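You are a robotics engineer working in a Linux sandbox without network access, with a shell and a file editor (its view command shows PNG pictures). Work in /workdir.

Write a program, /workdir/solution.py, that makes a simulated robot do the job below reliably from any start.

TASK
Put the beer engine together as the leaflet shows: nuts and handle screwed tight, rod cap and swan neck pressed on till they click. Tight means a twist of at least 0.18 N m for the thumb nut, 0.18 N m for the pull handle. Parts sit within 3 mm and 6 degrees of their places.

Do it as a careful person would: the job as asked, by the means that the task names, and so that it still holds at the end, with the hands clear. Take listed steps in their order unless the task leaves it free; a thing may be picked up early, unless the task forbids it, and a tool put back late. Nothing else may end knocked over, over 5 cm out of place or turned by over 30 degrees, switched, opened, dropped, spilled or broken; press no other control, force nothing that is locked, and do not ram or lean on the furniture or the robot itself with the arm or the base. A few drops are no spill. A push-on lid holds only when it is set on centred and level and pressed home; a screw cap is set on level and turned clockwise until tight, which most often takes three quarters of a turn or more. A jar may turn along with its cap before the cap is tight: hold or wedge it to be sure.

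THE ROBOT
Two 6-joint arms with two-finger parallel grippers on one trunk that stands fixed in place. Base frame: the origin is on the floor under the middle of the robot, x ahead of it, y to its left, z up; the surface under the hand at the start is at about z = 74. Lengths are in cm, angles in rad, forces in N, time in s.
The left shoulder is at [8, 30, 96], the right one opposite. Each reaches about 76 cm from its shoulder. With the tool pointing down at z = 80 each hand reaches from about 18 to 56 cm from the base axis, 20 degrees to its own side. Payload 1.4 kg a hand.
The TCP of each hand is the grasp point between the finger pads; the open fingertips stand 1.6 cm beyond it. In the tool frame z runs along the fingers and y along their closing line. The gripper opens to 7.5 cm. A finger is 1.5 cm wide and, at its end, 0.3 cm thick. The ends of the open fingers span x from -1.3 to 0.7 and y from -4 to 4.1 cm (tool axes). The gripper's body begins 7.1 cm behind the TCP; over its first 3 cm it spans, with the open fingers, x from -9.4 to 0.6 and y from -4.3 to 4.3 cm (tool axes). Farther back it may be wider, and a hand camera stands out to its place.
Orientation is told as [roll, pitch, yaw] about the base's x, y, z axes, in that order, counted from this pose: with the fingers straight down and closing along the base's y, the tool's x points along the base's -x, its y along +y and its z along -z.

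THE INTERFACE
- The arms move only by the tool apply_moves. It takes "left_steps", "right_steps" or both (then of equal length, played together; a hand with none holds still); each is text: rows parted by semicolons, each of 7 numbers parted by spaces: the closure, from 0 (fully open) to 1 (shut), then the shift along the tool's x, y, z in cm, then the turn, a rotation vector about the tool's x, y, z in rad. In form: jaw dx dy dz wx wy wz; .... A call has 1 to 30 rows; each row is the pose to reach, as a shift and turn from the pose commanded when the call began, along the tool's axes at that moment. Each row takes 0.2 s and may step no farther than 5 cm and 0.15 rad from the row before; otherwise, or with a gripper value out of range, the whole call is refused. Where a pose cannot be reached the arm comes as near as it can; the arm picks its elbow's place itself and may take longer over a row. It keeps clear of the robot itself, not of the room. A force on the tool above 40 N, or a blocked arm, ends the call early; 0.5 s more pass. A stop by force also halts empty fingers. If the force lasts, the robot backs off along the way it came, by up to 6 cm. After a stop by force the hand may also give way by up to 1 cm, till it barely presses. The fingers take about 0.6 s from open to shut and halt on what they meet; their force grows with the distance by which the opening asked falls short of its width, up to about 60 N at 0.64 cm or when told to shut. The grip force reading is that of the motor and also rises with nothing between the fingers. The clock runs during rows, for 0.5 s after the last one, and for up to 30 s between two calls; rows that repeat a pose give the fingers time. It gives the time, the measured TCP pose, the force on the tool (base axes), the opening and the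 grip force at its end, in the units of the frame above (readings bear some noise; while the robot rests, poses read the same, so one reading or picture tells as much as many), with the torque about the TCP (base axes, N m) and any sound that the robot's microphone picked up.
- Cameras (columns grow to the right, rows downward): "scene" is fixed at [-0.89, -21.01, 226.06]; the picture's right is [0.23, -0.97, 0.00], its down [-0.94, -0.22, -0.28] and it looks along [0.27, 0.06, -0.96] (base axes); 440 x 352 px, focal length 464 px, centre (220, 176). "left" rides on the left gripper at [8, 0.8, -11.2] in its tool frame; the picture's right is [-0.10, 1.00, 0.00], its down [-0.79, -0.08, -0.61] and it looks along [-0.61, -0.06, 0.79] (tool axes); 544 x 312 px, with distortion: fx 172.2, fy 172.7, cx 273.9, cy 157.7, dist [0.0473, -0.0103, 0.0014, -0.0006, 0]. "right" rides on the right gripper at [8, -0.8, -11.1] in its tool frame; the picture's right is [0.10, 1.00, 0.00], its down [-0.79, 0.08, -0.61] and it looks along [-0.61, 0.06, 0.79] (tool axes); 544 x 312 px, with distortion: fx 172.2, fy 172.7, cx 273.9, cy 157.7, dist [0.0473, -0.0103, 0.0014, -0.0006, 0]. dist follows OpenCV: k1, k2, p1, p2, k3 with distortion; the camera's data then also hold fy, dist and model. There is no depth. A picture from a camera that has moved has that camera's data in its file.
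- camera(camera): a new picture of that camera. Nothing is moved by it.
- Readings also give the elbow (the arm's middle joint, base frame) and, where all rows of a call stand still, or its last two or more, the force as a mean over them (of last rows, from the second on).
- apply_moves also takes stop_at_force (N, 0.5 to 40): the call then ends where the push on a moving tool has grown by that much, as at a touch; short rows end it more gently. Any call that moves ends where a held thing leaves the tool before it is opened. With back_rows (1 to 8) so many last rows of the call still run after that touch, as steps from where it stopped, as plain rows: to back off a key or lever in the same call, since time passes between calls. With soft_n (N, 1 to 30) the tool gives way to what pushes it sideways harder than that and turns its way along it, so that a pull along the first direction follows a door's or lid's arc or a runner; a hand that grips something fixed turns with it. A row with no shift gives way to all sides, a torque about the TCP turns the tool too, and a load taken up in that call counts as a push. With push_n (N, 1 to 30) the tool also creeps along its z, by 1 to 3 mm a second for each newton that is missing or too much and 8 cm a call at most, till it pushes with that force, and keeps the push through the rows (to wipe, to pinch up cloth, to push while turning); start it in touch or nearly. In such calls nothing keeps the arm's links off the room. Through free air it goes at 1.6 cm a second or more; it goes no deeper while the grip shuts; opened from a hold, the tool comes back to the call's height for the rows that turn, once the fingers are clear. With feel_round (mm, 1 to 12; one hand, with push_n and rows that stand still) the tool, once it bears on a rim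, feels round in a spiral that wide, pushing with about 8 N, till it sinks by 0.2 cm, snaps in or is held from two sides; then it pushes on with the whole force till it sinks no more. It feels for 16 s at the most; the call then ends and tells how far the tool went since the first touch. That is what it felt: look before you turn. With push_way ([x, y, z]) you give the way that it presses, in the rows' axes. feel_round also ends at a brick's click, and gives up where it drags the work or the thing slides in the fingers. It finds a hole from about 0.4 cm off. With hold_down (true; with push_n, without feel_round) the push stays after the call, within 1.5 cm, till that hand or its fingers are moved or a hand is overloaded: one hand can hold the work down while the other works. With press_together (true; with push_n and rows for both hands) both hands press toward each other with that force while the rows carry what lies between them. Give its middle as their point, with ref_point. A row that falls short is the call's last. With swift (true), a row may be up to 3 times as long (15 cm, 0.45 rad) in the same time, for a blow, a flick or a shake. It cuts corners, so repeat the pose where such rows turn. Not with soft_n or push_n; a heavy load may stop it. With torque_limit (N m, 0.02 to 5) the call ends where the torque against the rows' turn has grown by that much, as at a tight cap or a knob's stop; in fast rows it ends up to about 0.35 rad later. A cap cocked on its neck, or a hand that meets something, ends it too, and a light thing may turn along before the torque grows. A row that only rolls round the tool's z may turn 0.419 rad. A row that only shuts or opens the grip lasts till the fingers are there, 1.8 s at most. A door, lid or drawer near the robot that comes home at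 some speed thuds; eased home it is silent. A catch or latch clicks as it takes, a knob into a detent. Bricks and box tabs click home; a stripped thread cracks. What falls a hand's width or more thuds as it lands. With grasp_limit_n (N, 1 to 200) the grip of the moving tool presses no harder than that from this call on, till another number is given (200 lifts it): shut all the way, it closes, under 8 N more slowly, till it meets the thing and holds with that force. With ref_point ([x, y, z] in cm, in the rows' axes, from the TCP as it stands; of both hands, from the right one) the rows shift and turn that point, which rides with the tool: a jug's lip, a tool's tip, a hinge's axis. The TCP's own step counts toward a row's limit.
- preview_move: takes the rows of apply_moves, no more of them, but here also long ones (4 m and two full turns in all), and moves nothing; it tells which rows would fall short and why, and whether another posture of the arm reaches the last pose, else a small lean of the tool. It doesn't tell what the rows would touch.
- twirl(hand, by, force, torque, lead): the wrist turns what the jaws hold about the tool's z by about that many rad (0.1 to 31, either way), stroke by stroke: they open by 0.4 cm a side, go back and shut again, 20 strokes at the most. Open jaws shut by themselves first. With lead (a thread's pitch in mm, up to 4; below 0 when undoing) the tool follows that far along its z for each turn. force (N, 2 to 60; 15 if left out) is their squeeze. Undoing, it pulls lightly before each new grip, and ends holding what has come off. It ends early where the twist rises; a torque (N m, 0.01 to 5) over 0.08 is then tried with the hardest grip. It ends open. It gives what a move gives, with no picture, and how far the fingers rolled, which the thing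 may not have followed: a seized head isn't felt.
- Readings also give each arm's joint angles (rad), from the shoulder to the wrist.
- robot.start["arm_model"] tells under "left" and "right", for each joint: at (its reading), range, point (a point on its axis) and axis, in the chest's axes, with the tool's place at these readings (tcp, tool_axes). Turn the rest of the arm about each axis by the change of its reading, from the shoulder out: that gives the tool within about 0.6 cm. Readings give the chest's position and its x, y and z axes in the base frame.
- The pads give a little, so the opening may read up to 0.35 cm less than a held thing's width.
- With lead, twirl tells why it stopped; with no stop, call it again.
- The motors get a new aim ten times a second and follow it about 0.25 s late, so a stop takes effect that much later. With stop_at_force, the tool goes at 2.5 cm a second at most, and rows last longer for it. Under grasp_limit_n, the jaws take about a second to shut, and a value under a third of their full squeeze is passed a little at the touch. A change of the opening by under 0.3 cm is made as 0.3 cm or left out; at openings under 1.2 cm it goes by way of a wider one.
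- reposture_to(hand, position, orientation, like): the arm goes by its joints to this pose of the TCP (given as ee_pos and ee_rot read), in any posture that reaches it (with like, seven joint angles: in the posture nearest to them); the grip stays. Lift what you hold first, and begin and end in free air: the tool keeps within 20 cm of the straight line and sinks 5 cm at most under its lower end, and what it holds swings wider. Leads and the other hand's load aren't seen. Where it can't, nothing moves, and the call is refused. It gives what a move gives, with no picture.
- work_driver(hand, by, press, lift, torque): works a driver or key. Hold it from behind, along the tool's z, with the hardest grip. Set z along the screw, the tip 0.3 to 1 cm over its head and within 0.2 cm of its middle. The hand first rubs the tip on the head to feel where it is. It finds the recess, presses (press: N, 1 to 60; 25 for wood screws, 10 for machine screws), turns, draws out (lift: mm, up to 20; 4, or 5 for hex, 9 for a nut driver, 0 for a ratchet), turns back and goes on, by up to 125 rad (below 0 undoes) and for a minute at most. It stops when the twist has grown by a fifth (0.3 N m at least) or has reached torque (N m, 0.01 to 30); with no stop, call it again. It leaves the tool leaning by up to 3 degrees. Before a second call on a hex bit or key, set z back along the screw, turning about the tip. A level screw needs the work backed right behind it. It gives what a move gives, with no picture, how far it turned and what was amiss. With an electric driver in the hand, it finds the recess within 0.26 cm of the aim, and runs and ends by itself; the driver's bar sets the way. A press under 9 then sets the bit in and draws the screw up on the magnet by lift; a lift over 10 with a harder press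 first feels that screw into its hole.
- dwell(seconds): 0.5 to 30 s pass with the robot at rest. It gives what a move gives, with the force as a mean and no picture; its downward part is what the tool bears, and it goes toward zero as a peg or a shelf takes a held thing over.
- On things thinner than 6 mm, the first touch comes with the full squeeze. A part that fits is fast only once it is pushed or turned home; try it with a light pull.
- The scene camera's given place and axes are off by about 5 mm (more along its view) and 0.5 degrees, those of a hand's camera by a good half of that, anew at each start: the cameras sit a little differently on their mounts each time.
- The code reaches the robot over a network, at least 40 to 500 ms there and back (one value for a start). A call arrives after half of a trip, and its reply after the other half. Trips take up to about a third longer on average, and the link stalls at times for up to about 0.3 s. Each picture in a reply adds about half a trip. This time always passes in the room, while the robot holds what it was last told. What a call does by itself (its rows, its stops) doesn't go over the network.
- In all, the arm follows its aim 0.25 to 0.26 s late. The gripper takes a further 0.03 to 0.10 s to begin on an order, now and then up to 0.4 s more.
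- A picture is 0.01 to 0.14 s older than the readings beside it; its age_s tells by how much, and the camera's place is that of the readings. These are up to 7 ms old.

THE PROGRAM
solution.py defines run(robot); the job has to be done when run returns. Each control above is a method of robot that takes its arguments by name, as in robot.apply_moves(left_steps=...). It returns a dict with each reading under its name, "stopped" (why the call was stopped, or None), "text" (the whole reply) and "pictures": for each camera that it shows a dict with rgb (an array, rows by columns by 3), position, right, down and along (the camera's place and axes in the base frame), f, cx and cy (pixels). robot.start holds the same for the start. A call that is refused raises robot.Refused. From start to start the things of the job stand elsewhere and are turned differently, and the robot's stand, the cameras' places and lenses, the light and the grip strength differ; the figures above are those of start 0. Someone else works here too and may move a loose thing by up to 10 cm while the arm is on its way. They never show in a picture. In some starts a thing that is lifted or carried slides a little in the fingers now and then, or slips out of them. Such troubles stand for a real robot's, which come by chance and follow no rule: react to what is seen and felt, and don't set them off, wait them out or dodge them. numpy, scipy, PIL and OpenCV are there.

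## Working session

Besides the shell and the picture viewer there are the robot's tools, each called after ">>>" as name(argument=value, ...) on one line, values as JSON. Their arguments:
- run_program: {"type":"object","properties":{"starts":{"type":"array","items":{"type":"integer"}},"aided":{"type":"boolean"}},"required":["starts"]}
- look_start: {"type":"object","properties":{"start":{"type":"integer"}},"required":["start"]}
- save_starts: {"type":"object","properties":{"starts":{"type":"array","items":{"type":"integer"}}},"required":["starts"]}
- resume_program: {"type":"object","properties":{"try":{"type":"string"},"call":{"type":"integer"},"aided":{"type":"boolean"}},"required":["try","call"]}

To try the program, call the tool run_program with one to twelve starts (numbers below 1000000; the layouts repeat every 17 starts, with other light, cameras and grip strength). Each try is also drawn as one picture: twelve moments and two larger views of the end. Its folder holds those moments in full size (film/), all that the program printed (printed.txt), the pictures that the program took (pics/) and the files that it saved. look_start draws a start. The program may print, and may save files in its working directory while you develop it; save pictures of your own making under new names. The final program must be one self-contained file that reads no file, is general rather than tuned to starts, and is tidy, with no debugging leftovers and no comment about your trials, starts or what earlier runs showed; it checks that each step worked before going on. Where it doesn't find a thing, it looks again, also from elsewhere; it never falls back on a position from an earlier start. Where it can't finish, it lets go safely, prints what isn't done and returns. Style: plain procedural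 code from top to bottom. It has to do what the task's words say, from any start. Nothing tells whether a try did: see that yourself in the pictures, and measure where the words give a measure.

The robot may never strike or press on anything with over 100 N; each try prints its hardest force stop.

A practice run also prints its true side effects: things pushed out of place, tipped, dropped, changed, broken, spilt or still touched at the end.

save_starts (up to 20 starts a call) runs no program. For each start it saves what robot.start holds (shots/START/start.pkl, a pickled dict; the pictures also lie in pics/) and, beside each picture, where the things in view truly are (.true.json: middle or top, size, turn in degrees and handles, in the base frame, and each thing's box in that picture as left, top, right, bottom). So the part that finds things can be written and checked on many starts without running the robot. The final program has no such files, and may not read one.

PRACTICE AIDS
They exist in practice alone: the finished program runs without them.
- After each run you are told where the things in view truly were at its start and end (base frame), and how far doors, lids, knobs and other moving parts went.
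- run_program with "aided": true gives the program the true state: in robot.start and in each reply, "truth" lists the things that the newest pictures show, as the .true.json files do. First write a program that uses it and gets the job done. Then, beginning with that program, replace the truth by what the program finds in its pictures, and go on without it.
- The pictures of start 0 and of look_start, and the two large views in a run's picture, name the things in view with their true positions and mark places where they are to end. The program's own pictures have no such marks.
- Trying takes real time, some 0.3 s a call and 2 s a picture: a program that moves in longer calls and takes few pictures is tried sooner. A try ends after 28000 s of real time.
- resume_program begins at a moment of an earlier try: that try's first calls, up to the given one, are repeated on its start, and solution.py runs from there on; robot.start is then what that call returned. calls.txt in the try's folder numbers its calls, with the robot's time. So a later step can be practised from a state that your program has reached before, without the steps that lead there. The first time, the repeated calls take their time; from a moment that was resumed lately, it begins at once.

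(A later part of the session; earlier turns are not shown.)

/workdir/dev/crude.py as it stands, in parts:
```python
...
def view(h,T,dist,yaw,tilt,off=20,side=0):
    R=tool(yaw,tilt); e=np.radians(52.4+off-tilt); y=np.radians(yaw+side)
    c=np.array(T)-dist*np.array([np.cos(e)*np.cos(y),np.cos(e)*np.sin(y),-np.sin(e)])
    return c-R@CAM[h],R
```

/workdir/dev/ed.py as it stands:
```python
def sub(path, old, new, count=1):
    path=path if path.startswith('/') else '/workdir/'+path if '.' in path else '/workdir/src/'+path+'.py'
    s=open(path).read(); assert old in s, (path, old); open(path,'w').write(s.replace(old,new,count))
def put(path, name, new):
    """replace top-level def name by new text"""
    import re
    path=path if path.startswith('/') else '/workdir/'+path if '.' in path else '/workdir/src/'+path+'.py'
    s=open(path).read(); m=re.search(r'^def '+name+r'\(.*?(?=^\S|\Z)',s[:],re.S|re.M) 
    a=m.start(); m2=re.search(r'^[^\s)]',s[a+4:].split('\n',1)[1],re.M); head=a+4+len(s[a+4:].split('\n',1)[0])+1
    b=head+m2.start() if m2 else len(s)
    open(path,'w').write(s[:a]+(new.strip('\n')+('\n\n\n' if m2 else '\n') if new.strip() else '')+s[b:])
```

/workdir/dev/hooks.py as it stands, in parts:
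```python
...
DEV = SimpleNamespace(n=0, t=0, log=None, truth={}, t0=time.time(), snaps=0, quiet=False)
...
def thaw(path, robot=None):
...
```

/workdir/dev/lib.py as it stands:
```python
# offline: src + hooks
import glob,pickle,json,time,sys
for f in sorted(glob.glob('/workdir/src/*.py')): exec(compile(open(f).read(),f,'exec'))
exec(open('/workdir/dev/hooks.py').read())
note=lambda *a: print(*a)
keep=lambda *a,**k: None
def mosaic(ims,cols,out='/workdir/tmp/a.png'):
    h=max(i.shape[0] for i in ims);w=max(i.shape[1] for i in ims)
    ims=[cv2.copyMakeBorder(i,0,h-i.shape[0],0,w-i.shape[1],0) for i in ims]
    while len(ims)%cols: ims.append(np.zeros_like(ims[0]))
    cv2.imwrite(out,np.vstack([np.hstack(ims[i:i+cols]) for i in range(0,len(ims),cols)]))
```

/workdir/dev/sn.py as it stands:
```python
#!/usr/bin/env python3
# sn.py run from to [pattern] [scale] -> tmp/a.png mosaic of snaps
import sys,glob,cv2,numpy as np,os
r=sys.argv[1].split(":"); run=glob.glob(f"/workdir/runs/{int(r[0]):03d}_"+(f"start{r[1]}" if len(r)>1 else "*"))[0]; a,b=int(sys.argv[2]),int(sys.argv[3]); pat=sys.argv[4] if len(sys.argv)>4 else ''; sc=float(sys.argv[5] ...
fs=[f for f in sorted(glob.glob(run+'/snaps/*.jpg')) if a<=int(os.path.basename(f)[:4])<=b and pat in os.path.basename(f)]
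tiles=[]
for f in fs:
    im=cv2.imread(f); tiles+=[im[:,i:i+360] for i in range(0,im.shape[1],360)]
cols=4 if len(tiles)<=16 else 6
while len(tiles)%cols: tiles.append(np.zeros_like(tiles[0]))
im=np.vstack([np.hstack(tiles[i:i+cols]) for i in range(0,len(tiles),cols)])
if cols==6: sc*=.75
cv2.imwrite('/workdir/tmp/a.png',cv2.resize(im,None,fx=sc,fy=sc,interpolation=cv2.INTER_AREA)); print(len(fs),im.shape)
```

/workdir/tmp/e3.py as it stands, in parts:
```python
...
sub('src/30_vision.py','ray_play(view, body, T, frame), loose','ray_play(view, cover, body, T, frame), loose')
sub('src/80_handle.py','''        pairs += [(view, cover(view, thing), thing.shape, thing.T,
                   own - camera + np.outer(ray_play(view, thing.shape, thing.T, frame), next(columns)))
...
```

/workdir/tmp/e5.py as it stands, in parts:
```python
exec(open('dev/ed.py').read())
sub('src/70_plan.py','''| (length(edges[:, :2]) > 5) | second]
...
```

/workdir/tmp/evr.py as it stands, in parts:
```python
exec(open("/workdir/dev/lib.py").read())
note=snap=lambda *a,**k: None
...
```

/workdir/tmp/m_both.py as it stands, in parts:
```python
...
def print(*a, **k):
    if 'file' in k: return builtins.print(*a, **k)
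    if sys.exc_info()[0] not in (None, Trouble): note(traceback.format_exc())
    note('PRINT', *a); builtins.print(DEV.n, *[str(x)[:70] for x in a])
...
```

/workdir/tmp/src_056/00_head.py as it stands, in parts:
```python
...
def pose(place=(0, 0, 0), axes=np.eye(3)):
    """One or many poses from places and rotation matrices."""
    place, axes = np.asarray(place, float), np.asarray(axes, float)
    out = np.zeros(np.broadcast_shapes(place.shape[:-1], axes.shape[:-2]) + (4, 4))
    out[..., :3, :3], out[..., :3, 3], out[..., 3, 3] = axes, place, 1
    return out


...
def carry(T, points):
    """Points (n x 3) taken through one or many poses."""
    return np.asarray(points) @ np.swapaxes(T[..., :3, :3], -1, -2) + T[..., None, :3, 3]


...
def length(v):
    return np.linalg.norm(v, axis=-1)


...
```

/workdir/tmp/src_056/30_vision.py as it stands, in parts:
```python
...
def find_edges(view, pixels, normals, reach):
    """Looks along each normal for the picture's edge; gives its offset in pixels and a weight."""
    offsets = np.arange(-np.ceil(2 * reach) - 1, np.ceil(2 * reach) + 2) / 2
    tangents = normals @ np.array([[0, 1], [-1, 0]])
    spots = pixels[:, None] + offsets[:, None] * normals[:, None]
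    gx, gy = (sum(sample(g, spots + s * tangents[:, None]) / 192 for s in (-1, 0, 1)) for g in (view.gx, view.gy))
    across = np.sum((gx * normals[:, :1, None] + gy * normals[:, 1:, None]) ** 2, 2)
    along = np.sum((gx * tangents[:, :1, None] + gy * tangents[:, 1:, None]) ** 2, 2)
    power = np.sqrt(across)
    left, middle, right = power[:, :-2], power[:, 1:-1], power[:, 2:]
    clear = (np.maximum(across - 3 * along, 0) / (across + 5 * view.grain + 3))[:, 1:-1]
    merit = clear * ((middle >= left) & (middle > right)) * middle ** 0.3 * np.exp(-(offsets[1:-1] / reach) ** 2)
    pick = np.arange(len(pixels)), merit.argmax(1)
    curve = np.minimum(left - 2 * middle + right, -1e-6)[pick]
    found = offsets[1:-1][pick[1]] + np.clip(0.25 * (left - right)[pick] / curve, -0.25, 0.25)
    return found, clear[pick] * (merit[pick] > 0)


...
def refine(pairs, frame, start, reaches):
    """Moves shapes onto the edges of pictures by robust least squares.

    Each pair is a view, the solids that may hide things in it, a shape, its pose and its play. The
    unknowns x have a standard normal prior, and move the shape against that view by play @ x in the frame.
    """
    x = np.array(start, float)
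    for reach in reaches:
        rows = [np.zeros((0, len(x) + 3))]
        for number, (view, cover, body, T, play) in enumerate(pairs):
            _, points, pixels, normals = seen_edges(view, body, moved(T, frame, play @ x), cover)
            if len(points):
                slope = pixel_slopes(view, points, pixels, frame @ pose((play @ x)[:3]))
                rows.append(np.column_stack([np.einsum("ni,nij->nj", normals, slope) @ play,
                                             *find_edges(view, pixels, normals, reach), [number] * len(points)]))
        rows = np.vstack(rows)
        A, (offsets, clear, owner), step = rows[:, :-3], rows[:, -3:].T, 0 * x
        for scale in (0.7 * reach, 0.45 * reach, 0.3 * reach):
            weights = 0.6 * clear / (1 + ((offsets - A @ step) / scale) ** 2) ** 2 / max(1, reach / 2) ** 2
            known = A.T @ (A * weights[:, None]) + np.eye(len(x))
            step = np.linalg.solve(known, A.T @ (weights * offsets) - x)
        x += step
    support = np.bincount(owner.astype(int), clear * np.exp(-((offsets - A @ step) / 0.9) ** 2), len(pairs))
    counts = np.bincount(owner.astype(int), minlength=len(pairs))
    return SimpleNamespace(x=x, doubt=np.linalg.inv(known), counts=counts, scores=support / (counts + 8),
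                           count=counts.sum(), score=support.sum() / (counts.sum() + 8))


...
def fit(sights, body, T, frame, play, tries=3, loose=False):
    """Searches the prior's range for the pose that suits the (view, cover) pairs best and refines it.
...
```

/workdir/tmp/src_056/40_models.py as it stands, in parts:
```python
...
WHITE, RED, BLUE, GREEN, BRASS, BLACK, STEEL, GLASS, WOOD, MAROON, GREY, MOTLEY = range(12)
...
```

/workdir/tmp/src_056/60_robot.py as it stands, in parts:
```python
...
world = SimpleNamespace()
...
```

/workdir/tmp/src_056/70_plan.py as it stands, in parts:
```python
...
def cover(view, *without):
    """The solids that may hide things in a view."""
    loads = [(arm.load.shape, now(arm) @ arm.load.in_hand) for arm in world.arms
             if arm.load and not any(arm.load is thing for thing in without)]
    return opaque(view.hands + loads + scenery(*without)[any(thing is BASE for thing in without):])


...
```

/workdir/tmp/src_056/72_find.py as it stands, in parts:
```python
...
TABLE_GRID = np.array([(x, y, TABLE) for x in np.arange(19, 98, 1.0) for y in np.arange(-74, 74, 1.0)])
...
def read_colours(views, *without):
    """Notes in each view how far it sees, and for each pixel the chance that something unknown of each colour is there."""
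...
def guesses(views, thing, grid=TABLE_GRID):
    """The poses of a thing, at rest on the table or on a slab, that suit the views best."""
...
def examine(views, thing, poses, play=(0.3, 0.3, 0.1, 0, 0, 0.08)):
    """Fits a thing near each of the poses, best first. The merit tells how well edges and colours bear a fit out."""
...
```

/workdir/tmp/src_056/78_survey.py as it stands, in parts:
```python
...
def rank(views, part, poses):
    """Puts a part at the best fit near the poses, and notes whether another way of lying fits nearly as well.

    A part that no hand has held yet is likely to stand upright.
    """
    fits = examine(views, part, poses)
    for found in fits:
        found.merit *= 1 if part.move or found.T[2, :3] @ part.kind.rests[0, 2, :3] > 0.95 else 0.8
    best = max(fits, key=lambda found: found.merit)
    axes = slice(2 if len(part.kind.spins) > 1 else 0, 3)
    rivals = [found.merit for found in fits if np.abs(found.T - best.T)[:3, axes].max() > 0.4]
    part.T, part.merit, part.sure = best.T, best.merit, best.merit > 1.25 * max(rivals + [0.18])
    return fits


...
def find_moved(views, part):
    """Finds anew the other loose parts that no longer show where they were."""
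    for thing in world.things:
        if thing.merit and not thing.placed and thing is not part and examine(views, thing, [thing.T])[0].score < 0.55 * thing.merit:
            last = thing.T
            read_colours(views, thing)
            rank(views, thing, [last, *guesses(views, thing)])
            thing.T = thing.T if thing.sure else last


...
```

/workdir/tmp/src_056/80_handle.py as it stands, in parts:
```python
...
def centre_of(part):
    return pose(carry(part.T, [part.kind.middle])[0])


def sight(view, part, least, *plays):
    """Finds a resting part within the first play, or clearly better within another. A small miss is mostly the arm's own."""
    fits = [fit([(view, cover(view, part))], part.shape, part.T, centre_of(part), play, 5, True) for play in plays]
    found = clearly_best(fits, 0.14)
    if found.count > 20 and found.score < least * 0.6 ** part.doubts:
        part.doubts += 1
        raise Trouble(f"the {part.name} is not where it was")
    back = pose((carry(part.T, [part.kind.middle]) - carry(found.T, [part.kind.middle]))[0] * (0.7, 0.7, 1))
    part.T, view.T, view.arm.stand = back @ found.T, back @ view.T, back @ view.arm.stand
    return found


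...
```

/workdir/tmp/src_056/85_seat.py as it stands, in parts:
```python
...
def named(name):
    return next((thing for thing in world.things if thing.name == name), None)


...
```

```bash
cd /workdir && cat > tmp/cy.py <<'E'
import sys,glob,pickle,json,time
src=sys.argv[1]
for f in sorted(glob.glob(src+'/*.py')): exec(compile(open(f).read(),f,'exec'))
exec(open('/workdir/dev/hooks.py').read())
note=lambda *a: None
keep=snap=lambda *a,**k: None
for pat in sys.argv[2:]:
  for f in sorted(glob.glob('runs/'+pat)):
    d=thaw(f); part,views=d['part'],d['views']
    r=fit([(v,cover(v,part)) for v in views],part.shape,part.T,centre_of(part),(.3,.3,.1,0,0,.08),3, len(views)==1)
    print(f.split('/')[1][4:],f.split('/')[-1][:12],round(r.score,2),r.scores.round(2),r.counts)
E
export OMP_NUM_THREADS=1; P="056_start85/ck/0[02]*close_pump* 056_start100/ck/0[02]*close_pump*"; python3 tmp/cy.py tmp/src_055 $P > tmp/o1 & python3 tmp/cy.py src $P > tmp/o2; wait; paste tmp/o1 tmp/o2; python3 dev/sn.py 56:85 170 222
```

```text
start85 0071_v_close 0.19 [0.18 0.25 0.14] [136 141 137]	start85 0071_v_close 0.19 [0.18 0.25 0.14] [136 141 137]
start85 0078_v_close 0.09 [0.05 0.03 0.18] [153  94 136]	start85 0078_v_close 0.1 [0.05 0.03 0.18] [138  93 136]
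start85 0214_v_close 0.17 [0.13 0.19 0.16] [132 139 137]	start85 0214_v_close 0.17 [0.13 0.19 0.16] [132 139 137]
start85 0221_v_close 0.14 [0.13 0.09 0.16] [151 114 136]	start85 0221_v_close 0.13 [0.13 0.09 0.16] [142 114 136]
start85 0258_v_close 0.18 [0.18 0.21 0.13] [132 142 136]	start85 0258_v_close 0.18 [0.18 0.21 0.13] [132 142 136]
start85 0265_v_close 0.19 [0.11 0.2  0.21] [102 134 135]	start85 0265_v_close 0.19 [0.11 0.24 0.19] [ 99 129 134]
start100 0257_v_close 0.12 [0.15 0.16 0.04] [129 119 130]	start100 0257_v_close 0.12 [0.15 0.16 0.04] [129 119 130]
start100 0294_v_close 0.13 [0.12 0.22 0.03] [148 141 118]	start100 0294_v_close 0.13 [0.11 0.21 0.03] [140 141 118]
3 (720, 1440, 3)
```

View /workdir/tmp/a.png

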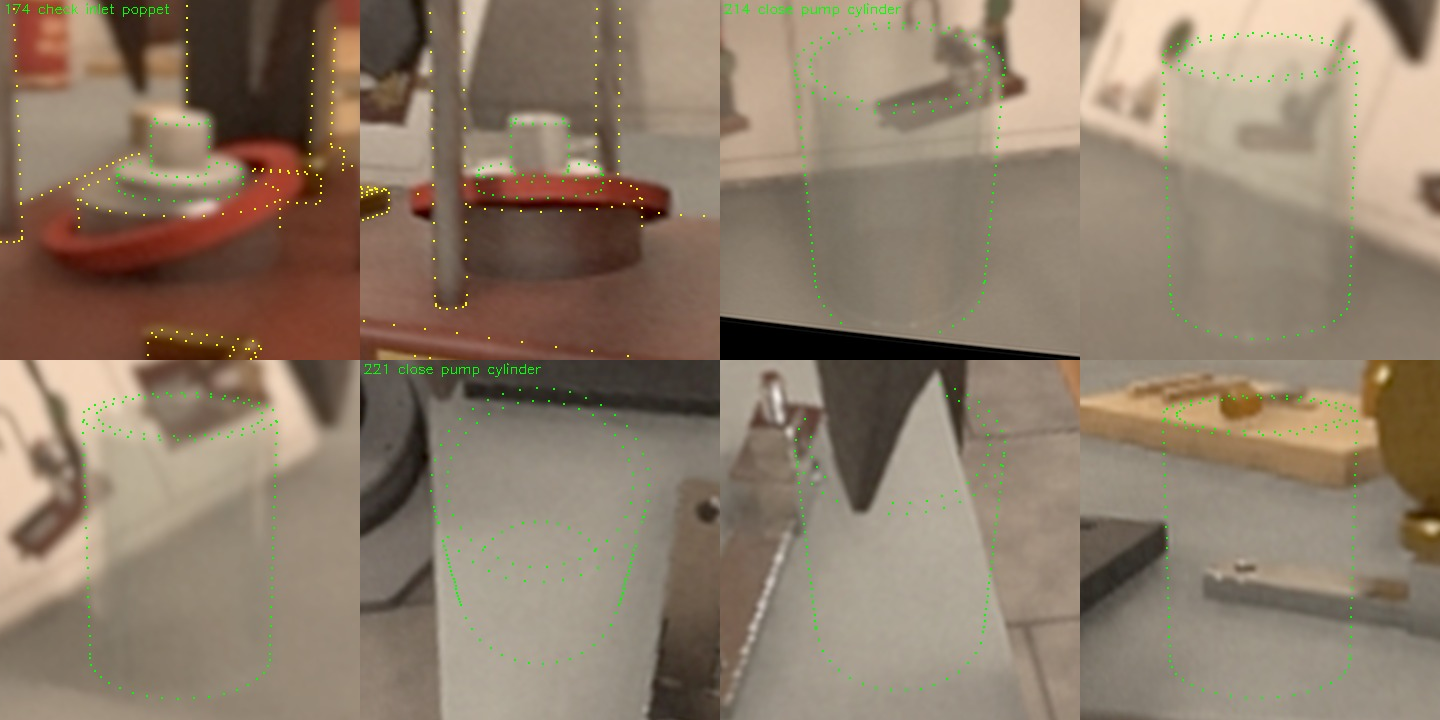

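```bash
cd /workdir && ls runs/*/ck/*close_pump* | wc -l; ls runs/*/ck/*_survey.pkl | wc -l; ls runs/*/ck/*close_pump* | cut -d/ -f2 | uniq -c | tr '\n' ';'; echo; cat tmp/evf.py; grep -n "def thaw" -A22 dev/hooks.py | cut -c1-200; grep -n "GLASS" src/*.py | cut -c1-220
```

```text
82
91
      2 039_start14;      1 039_start15;      4 047_start17;      2 047_start20;      1 047_start24;      2 047_start26;     11 047_start31;      1 047_start32;      1 052_start22;      1 052_start23;      3 052_start25;      1 052_start30;      1 052_start34;      1 052_start41;      2 052_start44;      1 052_start45;      3 052_start48;      1 053_start38;      1 053_start43;      1 053_start49;      1 053_start50;      1 053_start51;      1 053_start53;      2 054_start55;      1 054_start56;      1 054_start60;      1 054_start65;      1 054_start67;      1 055_start69;      2 055_start76;      1 055_start82;      2 055_start83;      8 056_start100;     10 056_start85;      1 056_start88;      1 056_start94;      1 056_start96;      2 056_start97;      3 056_start99;
import glob,pickle,json,time,sys
for f in sorted(glob.glob(sys.argv[1]+'/*.py')): exec(compile(open(f).read(),f,'exec'))
exec(open('/workdir/dev/hooks.py').read())
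note=snap=keep=lambda *a,**k: None
look_closer=lambda *a: None
for run in sorted(glob.glob('runs/055_*'))[int(sys.argv[2])::2]:
    old=[(t.name,centre_of(t)[:3,3] if t.kind else t.T[:3,3],t.T[2,2],t.merit) for t in (thaw(glob.glob(run+'/ck/*before_0.pkl')[0]) and world.things)]
    d=thaw(glob.glob(run+'/ck/*_survey.pkl')[0]); world.things=[]; t0=time.time()
    find_things(d['views']); out=[]
    for t in world.things:
        c=centre_of(t)[:3,3] if t.kind else t.T[:3,3]
        o=min([o for o in old if o[0]==t.name] or [('',c+99,0,0)],key=lambda o:length(o[1]-c))
        if length(o[1]-c)>.6 or abs(o[2]-t.T[2,2])>.2 or not t.sure: out.append(f"{t.name[-6:]} d{length(o[1]-c):.1f} z{o[2]:.0f}/{t.T[2,2]:.0f} m{t.merit:.2f} {'SURE' if t.sure else '?'}")
    print(run[-2:],len(old),len(world.things),f'{time.time()-t0:.0f}s',' | '.join(out),flush=True)
91:def thaw(path, robot=None):
92-    class U(pickle.Unpickler):
93-        def persistent_load(self, k):
94-            return {'robot': lambda: robot, 'none': lambda: None, 'kind': lambda: KINDS[k[1]], 'shape': lambda: KINDS[k[1]].shape}.get(k[0], lambda: globals()[k[0]])()
95-    d = U(open(path, 'rb')).load()
96-    vars(world).clear(); vars(world).update(d['world']); DEV.n = d['n']; DEV.truth = d.get('truth', {}); DEV.last = d.get('last', [])
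97-    def mend(o):
98-        if isinstance(o, (list, tuple)): [mend(x) for x in o]
99-        elif isinstance(o, dict): [mend(x) for x in o.values()]
100-        elif hasattr(o, 'slant') and o.slant is None:
101-            v = _prepare(o.picture)
102-            for f in ('rgb', 'gx', 'gy', 'slant'): setattr(o, f, getattr(v, f))
103-    vars(world).setdefault('chance', np.random.default_rng(0)); vars(world).setdefault('clicked', False); vars(world).setdefault('table', table_top((17, -76), (100, 76)))
104-    for t in world.things:
105-        if getattr(t, 'kind', None): t.shape = t.kind.shape
106-    for a in world.arms:
107-        for k, v in dict(synced=9, bent=0, bearing=0, way_back=None).items(): vars(a).setdefault(k, v)
108-        a.balls = hand_balls(a.told)
109-    for t in world.things:
110-        for k, v in dict(move=None, failures=[], doubts=0, sure=True, score=.3, lift=(getattr(t, 'sunk', 0) + 2.5) * EZ, lean=.025 if getattr(t, 'sunk', 0) else .008).items(): vars(t).setdefault(k
111-        if t.move: vars(t.move).setdefault('aside', np.zeros(3)); vars(t.move).setdefault('in_hand', t.in_hand)
112-    mend(d); return d
113-
src/40_models.py:5:WHITE, RED, BLUE, GREEN, BRASS, BLACK, STEEL, GLASS, WOOD, MAROON, GREY, MOTLEY = range(12)
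src/40_models.py:112:        shape(disc(2.72, 0, 7.5, GLASS, bore=2.33)),
src/70_plan.py:347:    return subset(body, body.colour != GLASS)
src/72_find.py:51:    grey = sum(likeness(views, TABLE_GRID[:, None] + 0.3 * EZ, [colour]) for colour in (GREY, GLASS))
src/78_survey.py:14:    room = shape([], unseen=box(15, 100, -90, 90, -1, near, GLASS) + box(66, 100, -90, 90, -1, far, GLASS))
```

```bash
cd /workdir && sed -n 75,135p src/40_models.py; grep -n "^def shape" -A22 src/10_shapes.py; grep -n "^def merge" -A14 src/10_shapes.py;  grep -n "^def gather" -A10 src/10_shapes.py; grep -n "^def subset" -A6 src/10_shapes.py; grep -n "find_edges" src/*.py dev/hooks.py | cut -c1-150
```

```text
def tipped(*angles):
    """The directions that point up in a round part that is tipped by these degrees."""
    return [np.array([np.sin(a * DEG), 0, np.cos(a * DEG)]) for a in angles]


def on_axis(*heights):
    return [(0, 0, z) for z in heights]


def resting(body, ups):
    """The poses in which a shape touches the ground with each of these directions pointing up."""
    rests = pose(axes=[upright_to(up).T for up in ups])
    rests[:, 2, 3] = -carry(rests, outline(body, 1e3 * EY)[0])[..., 2].min(1)
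    return rests


def model(body, sites, ups, spins=ROUND, squeeze=40, weight=0, rolls=()):
    """A kind of part.

    Sites are the places to grip it: closing line, width, worth and points. Ups are the directions
    that may point up when it lies on the table. Spins are the turns that leave it looking the same.
    Rolls are the widths of the grips in which it may turn about its own z.
    """
    sides = outline(body, 1e3 * EY)[0]
    return SimpleNamespace(shape=body, sites=sites, rests=resting(body, ups), spins=spins, squeeze=squeeze, weight=weight,
                           rolls=rolls, grips={}, middle=(sides.min(0) + sides.max(0)) / 2, span=np.ptp(sides, axis=0))


KINDS = {
    "sealing ring": model(
        shape(disc(2.9, 0, 0.5, RED, bore=2.37)),
        [(EY, 0.53, 1, [(0, y, z) for y in (-2.635, 2.635) for z in (0.55, 0.7, 0.85)])], tipped(0), squeeze=15),
    "inlet poppet": model(
        shape(disc(0.57, 0, 1.17, WHITE) + disc(1.4, 1.17, 1.52, WHITE) + disc(0.64, 1.52, 2.65, WHITE)),
        [(EY, 1.28, 1, on_axis(2.3, 2.55, 2.8)), (EY, 2.8, 0.4, on_axis(1.3, 1.6, 2)), (EY, 1.12, 0.8, on_axis(0, 0.4))],
        tipped(0, 54, 90, 124, 180), squeeze=25),
    "pump cylinder": model(
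        shape(disc(2.72, 0, 7.5, GLASS, bore=2.33)),
        [(EY, 5.44, 1, on_axis(1, 2.5, 4, 5, 6, 6.8))], tipped(0, 90), squeeze=25),
    "piston": model(
        shape(disc(2.25, 0, 1.77, WHITE) + disc(2.25, 1.77, 2.15, BLACK) + disc(2.25, 2.15, 2.5, WHITE)
              + disc(0.48, 2.5, 9.69, STEEL) + disc(0.33, 9.69, 12, STEEL)),
        [(EY, 0.96, 1, on_axis(4.5, 6, 7.5, 8.5)), (EY, 0.66, 0.7, on_axis(11.2))], tipped(0, 101, 90), squeeze=55),
    "cylinder head": model(
        head_shape(),
        [(EX, 5.58, 1, [(0, y, z) for y in (-4.2, -3.2, -2.4, 2.4, 3.2, 4.2) for z in (0.5, 0.9, 1.3)]),
         (EZ, 1.1, 0.6, [(x, y, 0.95) for x in (-2, 0, 2) for y in (-4.5, -3.3, 3.3, 4.5)])],
        [EZ, unit(np.array([-0.15, 0, -1])), -EX, EY, -EY], ROUND[:1], 55),
    "thumb nut": model(
        shape(disc(0.78, 0, 0.47, BRASS) + disc(1.3, 0.47, 1.58, BRASS, bore=0.28)),
        [(EY, 2.6, 1, on_axis(0.3, 0.7, 1.0, 1.3, 1.6))], tipped(0, 90, 180)),
    "gland bush": model(
        shape(disc(0.7, 0, 0.98, BLUE, bore=0.52) + disc(1.2, 0.98, 2.19, BLUE, bore=0.52)),
        [(EY, 2.4, 1, on_axis(0.8, 1.2, 1.6, 2.0))], tipped(0, 90, 180)),
    "rocker arm": model(
        rocker_shape(),
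        [(EX, 1.46, 0.8, on_axis(3.0, 3.5, 3.8)), (EX, 4.3, 1, on_axis(1.6, 2.0, 2.4)),
         (EY, 2.4, 1, on_axis(1.2, 1.8)), (EY, 1.96, 0.7, [(-3.8, 0, z) for z in (0.4, 1.0)]),
         (EZ, 0.88, 0.6, [(-3.8, y, 0.44) for y in (-0.3, 0.3)])],
        [EZ, EY, -EY], ROUND[:1], 55),
    "rod cap": model(
67:def shape(solids, marks=(), unseen=()):
68-    """A body made of solids. Marks are further edges; unseen solids fill space but show no edge."""
69-    edges = [e for s in solids for e in solid_edges(s)] + list(marks)
70-    flanks = [solid_flanks(s) for s in solids if s.round]
71-    every = list(solids) + list(unseen)
72-    return SimpleNamespace(
73-        edges=np.vstack(edges + [np.zeros((0, 6))]), flanks=np.vstack(flanks + [np.zeros((0, 8))]),
74-        T=np.array([s.T for s in every]), size=np.array([s.size for s in every]),
75-        bore=np.array([s.bore for s in every], float), round=np.array([s.round for s in every]),
76-        colour=np.array([s.colour for s in every]))
77-
78-
79-def gather(placed):
80-    """The solids of several (shape, pose) pairs as one body without edges."""
81-    body = {k: np.concatenate([getattr(s, k) for s, _ in placed]) for k in ("size", "bore", "round", "colour")}
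82-    return SimpleNamespace(T=np.concatenate([T @ s.T for s, T in placed]), **body)
83-
84-
85-def merge(placed):
86-    """Several (shape, pose) pairs as one shape."""
87-    body = gather(placed)
88-    body.edges, body.flanks = (np.vstack([np.hstack([carry(T, rows[:, :3]), rows[:, 3:6] @ T[:3, :3].T, rows[:, 6:]])
89-                                          for rows, T in ((getattr(s, k), T) for s, T in placed)]) for k in ("edges", "flanks"))
85:def merge(placed):
86-    """Several (shape, pose) pairs as one shape."""
87-    body = gather(placed)
88-    body.edges, body.flanks = (np.vstack([np.hstack([carry(T, rows[:, :3]), rows[:, 3:6] @ T[:3, :3].T, rows[:, 6:]])
89-                                          for rows, T in ((getattr(s, k), T) for s, T in placed)]) for k in ("edges", "flanks"))
90-    return body
91-
92-
93-def subset(body, keep):
94-    return SimpleNamespace(**{k: getattr(body, k)[keep] for k in ("T", "size", "bore", "round", "colour")})
95-
96-
97-def distances(body, points):
98-    """Signed distance of each point (n x 3) from each solid, as solids x n."""
99-    q = np.abs((points.astype("f4") - body.T[:, None, :3, 3].astype("f4")) @ body.T[:, :3, :3].astype("f4"))
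79:def gather(placed):
80-    """The solids of several (shape, pose) pairs as one body without edges."""
81-    body = {k: np.concatenate([getattr(s, k) for s, _ in placed]) for k in ("size", "bore", "round", "colour")}
82-    return SimpleNamespace(T=np.concatenate([T @ s.T for s, T in placed]), **body)
83-
84-
85-def merge(placed):
86-    """Several (shape, pose) pairs as one shape."""
87-    body = gather(placed)
88-    body.edges, body.flanks = (np.vstack([np.hstack([carry(T, rows[:, :3]), rows[:, 3:6] @ T[:3, :3].T, rows[:, 6:]])
89-                                          for rows, T in ((getattr(s, k), T) for s, T in placed)]) for k in ("edges", "flanks"))
93:def subset(body, keep):
94-    return SimpleNamespace(**{k: getattr(body, k)[keep] for k in ("T", "size", "bore", "round", "colour")})
95-
96-
97-def distances(body, points):
98-    """Signed distance of each point (n x 3) from each solid, as solids x n."""
99-    q = np.abs((points.astype("f4") - body.T[:, None, :3, 3].astype("f4")) @ body.T[:, :3, :3].astype("f4"))
src/30_vision.py:75:def find_edges(view, pixels, normals, reach):
src/30_vision.py:127:                                             *find_edges(view, pixels, normals, reach), [number] * len(points)]))
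```

```bash
cd /workdir && cat > tmp/cy2.py <<'E'
import sys,glob,pickle,json,time
for f in sorted(glob.glob('src/*.py')):
    s=open(f).read()
    s=s.replace("/ (across + 5 * view.grain + 3))","/ (across + V[0] * view.grain + V[1] + (across / V[3]) ** 2 * V[3]))").replace("spots + s * tangents[:, None]","spots + V[2] * s * tangents[:, None]")
    exec(compile(s,f,'exec'))
exec(open('/workdir/dev/hooks.py').read())
note=lambda *a: None
keep=snap=lambda *a,**k: None
VS=[(5,3,1,1e9),(5,.5,1,1e9),(4,.5,2,1e9),(3,.3,3,1e9),(3,.3,3,300),(3,.3,3,100)]
fs=sorted(glob.glob('runs/05[2-6]*/ck/*close_pump*'))
for f in fs[int(sys.argv[1])::2]:
    V=VS[0]
    d=thaw(f); part,views=d['part'],d['views']
    t=DEV.truth['pump cylinder'][0]; err=length((t['centre']-centre_of(part)[:3,3]))
    read_colours(views,part)
    grid=TABLE_GRID[length((TABLE_GRID-centre_of(part)[:3,3])[:,:2])<5]
    poses=[part.T,*guesses(views,part,np.repeat(grid,8,0))][:4]
    out=[]
    for V in VS:
        r=examine(views,part,poses)[0]; out.append((r.merit,length(t['centre']-carry(r.T,[part.kind.middle])[0])))
    print('T' if err<2 else 'F',f.split('/')[1][1:3]+f.split('/')[1][9:],f.split('/')[-1][:4],f'g{views[0].grain:.2f}',' '.join(f'{m:.2f}' for m,e in out),'|',' '.join(f'{min(e,9):.1f}' for m,e in out),flush=True)
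E
export OMP_NUM_THREADS=1; time (python3 tmp/cy2.py 0 > tmp/o1 & python3 tmp/cy2.py 1 > tmp/o2; wait); cat tmp/o1 tmp/o2 | sort | sed 's/0\././g'
```

```text
F 5225 0256 g.90 .07 .07 .07 .08 .04 .03 | 9.0 9.0 9.0 9.0 9.0 9.0
F 5244 1000 g.74 .45 .45 .46 .47 .20 .11 | 9.0 9.0 9.0 9.0 9.0 9.0
F 5244 1047 g.70 .43 .44 .44 .45 .19 .10 | 9.0 9.0 9.0 9.0 9.0 9.0
F 5245 0946 g1.07 .32 .32 .33 .33 .16 .09 | 9.0 9.0 9.0 9.0 9.0 9.0
F 5248 0192 g2.65 .14 .14 .16 .16 .07 .05 | 9.0 9.0 9.0 9.0 9.0 9.0
F 5569 0920 g.86 .43 .44 .44 .45 .19 .10 | 9.0 9.0 9.0 9.0 9.0 9.0
F 5582 1130 g1.03 .47 .47 .47 .47 .19 .09 | 9.0 9.0 9.0 9.0 9.0 9.0
F 5583 1151 g1.44 .27 .27 .28 .29 .12 .06 | 9.0 9.0 9.0 9.0 9.0 9.0
F 56100 0342 g.72 .14 .15 .15 .16 .11 .07 | 9.0 9.0 9.0 9.0 9.0 9.0
F 56100 0424 g.88 .12 .12 .13 .13 .08 .06 | 9.0 9.0 9.0 9.0 9.0 9.0
F 56100 0431 g1.24 .09 .09 .09 .10 .06 .06 | 9.0 9.0 9.0 9.0 9.0 9.0
F 5685 0078 g1.95 .08 .08 .09 .10 .05 .04 | 9.0 9.0 9.0 9.0 9.0 9.0
F 5685 0221 g1.50 .11 .11 .12 .13 .08 .06 | 9.0 9.0 9.0 9.0 9.0 9.0
F 5685 0265 g1.97 .14 .14 .14 .15 .07 .05 | 9.0 9.0 9.0 9.0 9.0 9.0
F 5685 0309 g1.46 .11 .12 .13 .14 .12 .10 | 9.0 9.0 9.0 9.0 9.0 9.0
F 5685 0353 g1.49 .19 .20 .20 .20 .10 .06 | 9.0 9.0 9.0 9.0 9.0 9.0
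F 5699 0064 g1.40 .11 .12 .13 .14 .08 .06 | 9.0 9.0 9.0 9.0 9.0 9.0
F 5699 0071 g1.08 .15 .15 .16 .17 .11 .08 | 9.0 9.0 9.0 9.0 9.0 9.0
T 5222 0065 g.67 .20 .23 .23 .24 .22 .19 | .9 .9 .9 .9 .8 .9
T 5223 0064 g2.15 .26 .27 .31 .33 .28 .25 | .6 .6 .6 .6 .6 .5
T 5225 0207 g2.50 .19 .20 .22 .24 .21 .19 | .4 .4 .4 .4 .3 .3
T 5225 0249 g2.81 .23 .24 .27 .28 .25 .22 | .2 .2 .2 .2 .2 .2
T 5230 0186 g1.27 .43 .45 .47 .49 .39 .31 | .1 .1 .1 .1 .1 .1
T 5234 0058 g1.02 .26 .27 .28 .28 .21 .16 | .3 .3 .3 .3 .3 .3
T 5241 0179 g1.91 .36 .38 .40 .40 .30 .24 | .2 .2 .2 .2 .2 .2
T 5248 0185 g3.13 .30 .31 .35 .38 .30 .24 | .4 .4 .4 .4 .4 .3
T 5248 0200 g4.51 .22 .23 .26 .28 .22 .18 | .3 .3 .4 .4 .3 .3
T 5338 0059 g3.66 .25 .26 .28 .30 .26 .21 | .6 .6 .6 .6 .6 .6
T 5343 0065 g1.35 .18 .21 .22 .25 .21 .19 | .3 .3 .4 .4 .4 .4
T 5349 0073 g2.88 .27 .28 .30 .31 .25 .20 | .5 .5 .5 .5 .5 .6
T 5350 0065 g2.42 .29 .30 .32 .34 .27 .21 | .2 .2 .2 .2 .2 .1
T 5351 0058 g.97 .26 .28 .30 .30 .22 .17 | .5 .5 .6 .6 .5 .5
T 5353 0078 g1.35 .27 .28 .29 .30 .22 .18 | 1.0 1.0 1.0 1.0 .9 .9
T 5455 0063 g2.19 .18 .20 .22 .25 .23 .21 | .6 .6 .6 .6 .6 .6
T 5455 0582 g2.16 .16 .18 .20 .22 .20 .18 | .8 .8 .8 .8 .8 .8
T 5456 0192 g1.13 .28 .30 .30 .31 .28 .23 | .5 .5 .6 .6 .5 .5
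T 5460 0059 g.94 .31 .33 .35 .36 .28 .23 | .4 .4 .4 .4 .4 .4
T 5465 0064 g2.83 .26 .27 .31 .35 .32 .28 | .3 .3 .3 .3 .3 .3
T 5467 0065 g1.00 .24 .28 .30 .33 .31 .28 | .3 .3 .3 .3 .3 .3
T 5576 0065 g2.52 .25 .27 .29 .30 .26 .22 | .4 .4 .4 .4 .4 .4
T 5576 0209 g2.81 .22 .23 .27 .29 .26 .22 | .4 .4 .4 .4 .4 .4
T 5583 0066 g1.06 .26 .29 .31 .32 .30 .26 | .5 .5 .5 .5 .5 .5
T 56100 0257 g1.73 .13 .15 .16 .18 .17 .15 | .8 .8 .8 .8 .8 .8
T 56100 0294 g2.01 .14 .16 .17 .19 .18 .16 | 1.0 1.0 .4 .4 .4 .4
T 56100 0333 g2.01 .12 .13 .14 .16 .15 .14 | .2 .2 .2 .3 .3 .3
T 56100 0379 g1.70 .13 .14 .16 .18 .16 .15 | .8 .8 .8 .8 .8 .8
T 56100 0416 g1.99 .16 .18 .21 .23 .23 .21 | .5 .5 .5 .5 .5 .5
T 5685 0071 g1.32 .17 .18 .19 .20 .16 .14 | .4 .4 .3 .4 .4 .4
T 5685 0214 g1.40 .14 .15 .15 .15 .12 .10 | .5 .5 .5 3.0 .5 .4
T 5685 0258 g1.37 .16 .17 .18 .18 .15 .12 | .6 .6 .5 .6 .6 .5
T 5685 0302 g1.38 .16 .17 .18 .19 .16 .13 | .6 .6 .6 .6 .6 .6
T 5685 0346 g1.36 .18 .19 .20 .20 .16 .14 | .5 .5 .5 .6 .6 .6
T 5688 0065 g2.63 .25 .26 .28 .29 .24 .21 | .4 .4 .4 .4 .4 .4
T 5694 0065 g.88 .27 .30 .32 .33 .31 .28 | .2 .2 .2 .2 .2 .2
T 5696 0074 g2.03 .30 .32 .34 .36 .32 .27 | .3 .3 .3 .3 .3 .3
T 5697 0075 g1.85 .22 .23 .25 .26 .23 .20 | 1.1 1.1 1.1 1.1 1.1 1.1
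T 5697 0206 g1.23 .25 .27 .29 .29 .25 .21 | .6 .6 .6 .6 .6 .6
T 5699 0057 g3.66 .17 .18 .20 .22 .21 .19 | .1 .1 .1 .1 .1 .1
real	2m16.635s
user	4m27.429s
sys	0m1.416s
```

```bash
cd /workdir && cat tmp/ev.py; cat tmp/evc.py; sed -n 1,30p tmp/evk.py
```

```text
# ev.py srcdir out runglob : replays load checks and first measurements of every part, and the final checks
import glob,pickle,json,time,sys
for f in sorted(glob.glob(sys.argv[1]+'/*.py')): exec(compile(open(f).read(),f,'exec'))
exec(open('/workdir/dev/hooks.py').read())
note=snap=keep=lambda *a,**k: None
out=open(sys.argv[2],'w')
for run in sorted(glob.glob('runs/05[2-5]_*'))[::-1]:
    L=open(run+'/log.txt').read().split('\n')
    g=[l for l in L if 'CHECK rod cap' in l or 'CHECK gland' in l or 'CHECK cylinder head' in l or 'CHECK inlet' in l]
    gauge=np.mean([np.array(re.search(r'est-true \[(.*?)\]',l)[1].split(),float) for l in g if 'est-true' in l],0)
    cks=sorted(glob.glob(run+'/ck/*_v_*'))
    for l in L:
        m=re.match(r'\[(\d+) .*INHAND (.*?) \[(.*?)\] \[(.*?)\]',l)
        if not m: continue
        a,b=np.array(m[3].split(),float),np.array(m[4].split(),float)
        slid=length(a)>.7 or length(b)>6
        if not slid and '055' not in run: continue
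        i=cks.index(glob.glob(f'{run}/ck/{int(m[1]):04d}_v_measure*')[0])
        seq=[f for f in cks[i-1:i+3] if ('v_load' in f and f<cks[i] or 'v_measure' in f) and m[2].replace(' ','_') in f]
        st=None; first=True
        for f in seq:
            d=thaw(f); part,views=d['part'],d['views']; arm=views[0].arm; E=world.engine[:3,:3].T
            pics={v.arm.side:v.picture for v in views}
            call=lambda n,camera: {'pictures':pics}
            if st is None: part.in_hand=inverse(part.move.G)
            else: part.in_hand,part.score=st[:2]
            if 'v_load' in f:
                check_load(arm); check_load(arm); st=part.in_hand,part.score; continue
            for a_,s in zip(world.arms,[a.base for a in world.arms] if first else st[2]): a_.stand=s
            r=measure(arm,d['support'],afresh=first,bearing=arm.bearing>0); first=False
            st=part.in_hand,part.score,[a.stand for a in world.arms]
            t=[t for t in DEV.last if t['name']==part.name]
            if not t: continue
            t=min(t,key=lambda t: length(t['centre']-centre_of(part)[:3,3]))
            print(json.dumps([run[5:],int(m[1]),DEV.n,part.name,bool(slid),(E@(centre_of(part)[:3,3]-t['centre']-gauge)).tolist(),float(np.degrees(np.arccos(min(part.T[2,2],1)))),t['tilt'],r.scores.tolist(),r.counts.tolist()]),file=out,flush=True)
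import json,sys,numpy as np
D=[[json.loads(l) for l in open(f)] for f in sys.argv[1:]]
n=min(map(len,D)); D=[d[:n] for d in D]
for name in dict.fromkeys(r[3] for r in D[0]):
    s=f'{name:14}'
    for d in D:
        R=[r for r in d if r[3]==name and r[7]<170]; e=np.array([r[5] for r in R]); t=np.array([r[6]-r[7] for r in R])
        sc=np.array([(r[8][1],r[8][len(r[8])//2+1]) for r in R])
        s+=f' | n{len(R)} xy {np.sqrt((e[:,:2]**2).sum(1).mean()):.2f} med {np.median(np.hypot(*e[:,:2].T)):.2f} z {np.sqrt((e[:,2]**2).mean()):.2f} t {np.sqrt((t**2).mean()):.1f} sc {sc[:,0].mean():.2f} {sc[:,1].mean():.2f}'
    print(s.replace('0.','.'))
seen=set()
for rs in zip(*D):
    bad=[np.linalg.norm(r[5])>.6 or abs(r[6]-r[7])>4.5 for r in rs]
    if any(bad) and rs[0][7]<170 and tuple(rs[0][:2]) not in seen:
        seen.add(tuple(rs[0][:2])); print(rs[0][0].replace('start',''),rs[0][2],rs[0][3],'tt',rs[0][7],*[f'| e{np.linalg.norm(r[5]):.1f} t{r[6]:.0f}' for r in rs])
# evk.py srcdir out : replays the last check of every step
import glob,pickle,json,time,sys
for f in sorted(glob.glob(sys.argv[1]+'/*.py')): exec(compile(open(f).read(),f,'exec'))
exec(open('/workdir/dev/hooks.py').read())
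note=snap=keep=lambda *a,**k: None
out=open(sys.argv[2],'w')
for run in sorted(glob.glob('runs/'+(sys.argv[3] if len(sys.argv)>3 else '05[2-9]_*')))[::-1]:
    L=open(run+'/log.txt').read().split('\n'); k=0
    for l,nx in zip(L,L[1:]):
        m=re.search(r'STEP (\d+)',l)
        if m: k=int(m[1])
        m=re.match(r'\[(\d+) .*CHECK (.*?) \[',l)
        if not m or not ('STEP' in nx or 'not on its seat' in nx or 'together' in nx or 'DONE' in nx): continue
        step=STEPS[k]
        if step.name!=m[2]: continue
        d=thaw(glob.glob(f'{run}/ck/{int(m[1]):04d}_v_check*')[0]); part,views=d['part'],d['views']
        pics={v.arm.side:v.picture for v in views}
        call=lambda n,camera: {'pictures':pics}
        part.T=world.engine@step.seat
        f=check_seat(part,step.stuck,.5 if step.stuck else .2); off=inverse(world.engine@step.seat)@f.T
        t=[t for t in DEV.last if t['name']==part.name]
        if not t: continue
        t=min(t,key=lambda t: length(t['centre']-centre_of(part)[:3,3]))
        print(json.dumps([run[5:],DEV.n,k,part.name,bool(is_home(step,f)),'not on' in nx,off[:3,3].round(2).tolist(),np.degrees(off[2,:2]).round(1).tolist(),round(f.score,2),t['tilt'],t['centre']]),file=out,flush=True)
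```

```bash
cd /workdir && cat > tmp/e.py <<'E'
exec(open('dev/ed.py').read())
sub('30_vision','''    """Looks along each normal for the picture's edge; gives its offset in pixels and a weight."""''','''    """Looks along each normal for the picture's edge; gives its offset in pixels, a weight and its contrast."""''')
sub('30_vision','''    return found, clear[pick] * (merit[pick] > 0)''','''    return found, clear[pick] * (merit[pick] > 0), middle[pick]''')
sub('30_vision','''rows = [np.zeros((0, len(x) + 3))]''','''rows = [np.zeros((0, len(x) + 4))]''')
sub('30_vision','''A, (offsets, clear, owner), step = rows[:, :-3], rows[:, -3:].T, 0 * x''','''A, (offsets, clear, contrast, owner), step = rows[:, :-4], rows[:, -4:].T, 0 * x''')
sub('30_vision','''    support = np.bincount(owner.astype(int), clear * np.exp(-((offsets - A @ step) / 0.9) ** 2), len(pairs))
    counts = np.bincount(owner.astype(int), minlength=len(pairs))
    return SimpleNamespace(x=x, doubt=np.linalg.inv(known), counts=counts, scores=support / (counts + 8),
                           count=counts.sum(), score=support.sum() / (counts.sum() + 8))''','''    fitting = clear * np.exp(-((offsets - A @ step) / 0.9) ** 2)
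    support, counts = (np.bincount(owner.astype(int), weights, len(pairs)) for weights in (fitting, None))
    return SimpleNamespace(x=x, doubt=np.linalg.inv(known), counts=counts, scores=support / (counts + 8), count=len(rows),
                           score=fitting.sum() / (len(rows) + 8), fitting=fitting, contrast=contrast)


def evidence(found, body):
    """How well a fit bears out a shape on the table. Clear plastic shows faint edges there, so strong ones are not its own."""
    weights = 1.5 / (1 + (found.contrast / 10) ** 2) if np.all(body.colour == GLASS) else 1
    return np.sum(weights * found.fitting) / (found.count + 8)''')
E
python3 tmp/e.py; cat > tmp/cy2.py <<'E'
exec(open('dev/lib.py').read())
note=lambda *a: None
keep=snap=lambda *a,**k: None
fs=sorted(glob.glob('runs/05[2-6]*/ck/*close_pump_cyl*'))
for f in fs[int(sys.argv[1])::2]:
    d=thaw(f); part,views=d['part'],d['views']
    t=DEV.truth['pump cylinder'][0]; err=length((t['centre']-centre_of(part)[:3,3]))
    read_colours(views,part)
    grid=TABLE_GRID[length((TABLE_GRID-centre_of(part)[:3,3])[:,:2])<5]
    R=examine(views,part,[part.T,*guesses(views,part,np.repeat(grid,8,0))])
    out=[max(r.merit/r.score*np.sum(g/(1+(r.contrast/c)**2)*r.fitting)/(r.count+8) for r in R) for g,c in ((1,1e9),(1.3,17),(1.5,10),(1.8,7),(2.3,5))]
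    print(json.dumps([bool(err<2),f,out]),flush=True)
fs=sorted(glob.glob('runs/05[2-6]*/ck/*sight_pump_cyl*'))
for f in fs[int(sys.argv[1])::2]:
    d=thaw(f); part,views=d['part'],d['views']; v=views[0]
    for k,s in enumerate([(0,0),(7,0),(0,7),(-5,-5)]):
        part.T=pose((*s,0))@(T0:=part.T)
        r=fit([(v,cover(v,part))],part.shape,part.T,centre_of(part),(.7,.7,.3,.008,.008,.1),5,True); part.T=T0
        if r.count>20: print(json.dumps([2+(k==0),f,[np.sum(g/(1+(r.contrast/c)**2)*r.fitting)/(r.count+8) for g,c in ((1,1e9),(1.3,17),(1.5,10),(1.8,7),(2.3,5))]]),flush=True)
E
export OMP_NUM_THREADS=1; time (python3 tmp/cy2.py 0 > tmp/o1 & python3 tmp/cy2.py 1 > tmp/o2; wait); python3 - <<'E'
import json,numpy as np
np.set_printoptions(precision=2,linewidth=200)
R=[json.loads(l) for f in ('tmp/o1','tmp/o2') for l in open(f)]
for j in range(5):
    g=lambda c: np.sort([r[2][j] for r in R if r[0] is c or (not isinstance(c,bool) and r[0]==c)])
    print('close F',g(False)[-5:],'T',g(True)[:7],np.median(g(True)).round(2),' sight F',np.percentile(g(2),[50,90,97,100]),'T',np.percentile(g(3),[0,3,10,50]))
E
```

```text
close F [0.14 0.14 0.14 0.15 0.19] T [0.12 0.13 0.13 0.14 0.14 0.16 0.16] 0.24  sight F [0.16 0.26 0.31 0.43] T [0.17 0.19 0.22 0.3 ]
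close F [0.09 0.11 0.11 0.12 0.12] T [0.13 0.14 0.15 0.16 0.16 0.16 0.17] 0.24  sight F [0.1  0.19 0.23 0.31] T [0.14 0.17 0.2  0.28]
close F [0.08 0.08 0.09 0.09 0.11] T [0.12 0.15 0.15 0.15 0.15 0.16 0.16] 0.23  sight F [0.09 0.16 0.19 0.29] T [0.11 0.13 0.17 0.24]
close F [0.07 0.07 0.08 0.08 0.1 ] T [0.11 0.14 0.14 0.15 0.15 0.16 0.16] 0.22  sight F [0.08 0.14 0.18 0.29] T [0.09 0.11 0.16 0.22]
close F [0.06 0.07 0.08 0.08 0.09] T [0.11 0.14 0.14 0.15 0.15 0.16 0.16] 0.21  sight F [0.07 0.13 0.17 0.29] T [0.07 0.1  0.14 0.2 ]
real	1m16.988s
user	2m29.765s
sys	0m1.263s
```

```bash
cd /workdir && cat > tmp/e.py <<'E'
exec(open('dev/ed.py').read())
put('30_vision','evidence','''def faintness(found, body):
    """A factor for the score of a fit on the table. Clear plastic shows faint edges there, so strong ones are not its own."""
    soft = found.fitting @ (1.75 / (1 + (found.contrast / 12) ** 2)) / (found.fitting.sum() + 1e-6)
    return soft if np.all(body.colour == GLASS) else 1
''')
sub('78_survey','''        found.merit *= 1 if part.move or found.T[2, :3] @ part.kind.rests[0, 2, :3] > 0.95 else 0.8''','''        upright = found.T[2, :3] @ part.kind.rests[0, 2, :3] > 0.95
        found.merit *= faintness(found, part.shape) * (1 if part.move or upright else 0.8)''')
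sub('78_survey','''        if thing.merit and not thing.placed and thing is not part and examine(views, thing, [thing.T])[0].score < 0.55 * thing.merit:
            last = thing.T
            read_colours(views, thing)
            rank(views, thing, [last, *guesses(views, thing)])
            thing.T = thing.T if thing.sure else last''','''        if thing.merit and not thing.placed and thing is not part:
            last, there = thing.T, examine(views, thing, [thing.T])[0]
            if there.score * faintness(there, thing.shape) < 0.55 * thing.merit:
                read_colours(views, thing)
                rank(views, thing, [last, *guesses(views, thing)])
                thing.T = thing.T if thing.sure else last''')
sub('80_handle','''found.score < least * 0.6 ** part.doubts''','''found.score * faintness(found, part.shape) < least * 0.6 ** part.doubts''')
E
python3 tmp/e.py; grep -n "^def faintness" -B3 -A7 src/30_vision.py | cut -c1-100; cat > tmp/evf2.py <<'E'
exec(open('dev/lib.py').read())
note=snap=keep=lambda *a,**k: None
for run in sorted(glob.glob('runs/05[3-6]_*'))[int(sys.argv[1])::2]:
    thaw(glob.glob(run+'/ck/*before_0.pkl')[0]); things=[t for t in world.things]; table=world.table
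    d=thaw(glob.glob(run+'/ck/*_survey.pkl')[0]); world.table=table; views=d['views']
    world.things=things; part=named('pump cylinder'); read_colours(views,part)
    t=DEV.truth['pump cylinder'][0]
    fits=rank(views,part,guesses(views,part))
    e=[length(carry(f.T,[part.kind.middle])[0]-t['centre']) for f in fits]
    print(run[14:], f"T{max([f.merit for f,x in zip(fits,e) if x<1.6]+[0]):.2f} F{max([f.merit for f,x in zip(fits,e) if x>5]+[0]):.2f}", 'S' if part.sure else '?', f"{length(centre_of(part)[:3,3]-t['centre']):.1f}",end=' | ',flush=True)
E
export OMP_NUM_THREADS=1; time (python3 tmp/evf2.py 0 > tmp/o1 & python3 tmp/evf2.py 1 > tmp/o2; wait); cat tmp/o1 tmp/o2 | sed 's/0\././g'; grep -n "^LOOSE_PARTS" -A2 src/*.py
```

```text
138-                           score=fitting.sum() / (len(rows) + 8), fitting=fitting, contrast=cont
139-
140-
141:def faintness(found, body):
142-    """A factor for the score of a fit on the table. Clear plastic shows faint edges there, so s
143-    soft = found.fitting @ (1.75 / (1 + (found.contrast / 12) ** 2)) / (found.fitting.sum() + 1e
144-    return soft if np.all(body.colour == GLASS) else 1
145-
146-
147-def clearly_best(fits, margin):
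148-    """The first fit, unless another beats it by the margin. Edges that a pose hides count as po
35 T.36 F.00 S .6 | 39 T.46 F.03 S .3 | 42 T.45 F.00 S .2 | 46 T.35 F.00 S .2 | 49 T.22 F.00 ? .3 | 51 T.15 F.06 ? .4 | 43 T.35 F.00 S .4 | 55 T.24 F.00 S .6 | 57 T.39 F.00 S .3 | 60 T.25 F.03 S .5 | 62 T.30 F.00 S .8 | 66 T.43 F.00 S .1 | 69 T.36 F.04 S .5 | 72 T.44 F.00 S .4 | 74 T.41 F.00 S .3 | 77 T.33 F.00 S .3 | 81 T.43 F.00 S .3 | 83 T.29 F.00 S .2 | 100 T.27 F.00 S .4 | 85 T.14 F.05 ? .4 | 88 T.28 F.04 S .4 | 92 T.59 F.00 S .4 | 94 T.29 F.00 S .2 | 97 T.26 F.00 S .8 | 38 T.21 F.00 ? .4 | 40 T.34 F.00 S .2 | 43 T.28 F.04 S 1.0 | 47 T.49 F.00 S .2 | 50 T.28 F.00 S .3 | 53 T.27 F.03 S .5 | 54 T.32 F.05 S .5 | 56 T.37 F.00 S .3 | 59 T.44 F.00 S .3 | 61 T.29 F.00 S .4 | 65 T.25 F.05 S .1 | 67 T.30 F.00 S .2 | 71 T.44 F.02 S .6 | 73 T.34 F.00 S .3 | 76 T.32 F.00 S .7 | 78 T.33 F.00 S .5 | 82 T.38 F.00 S .6 | 84 T.33 F.00 S .2 | 101 T.42 F.00 S .2 | 87 T.31 F.08 S .8 | 90 T.38 F.00 S .5 | 93 T.47 F.00 S .5 | 96 T.28 F.00 S .1 | 99 T.21 F.05 ? .5 | src/40_models.py:174:LOOSE_PARTS = ("cylinder head", "drip catcher", "pump clip", "piston", "thumb nut", "thumb nut", "gland bush", "rod cap",
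src/40_models.py-175-               "inlet poppet", "rocker arm", "pump cylinder")
real	2m43.634s
user	5m17.235s
sys	0m2.061s
```

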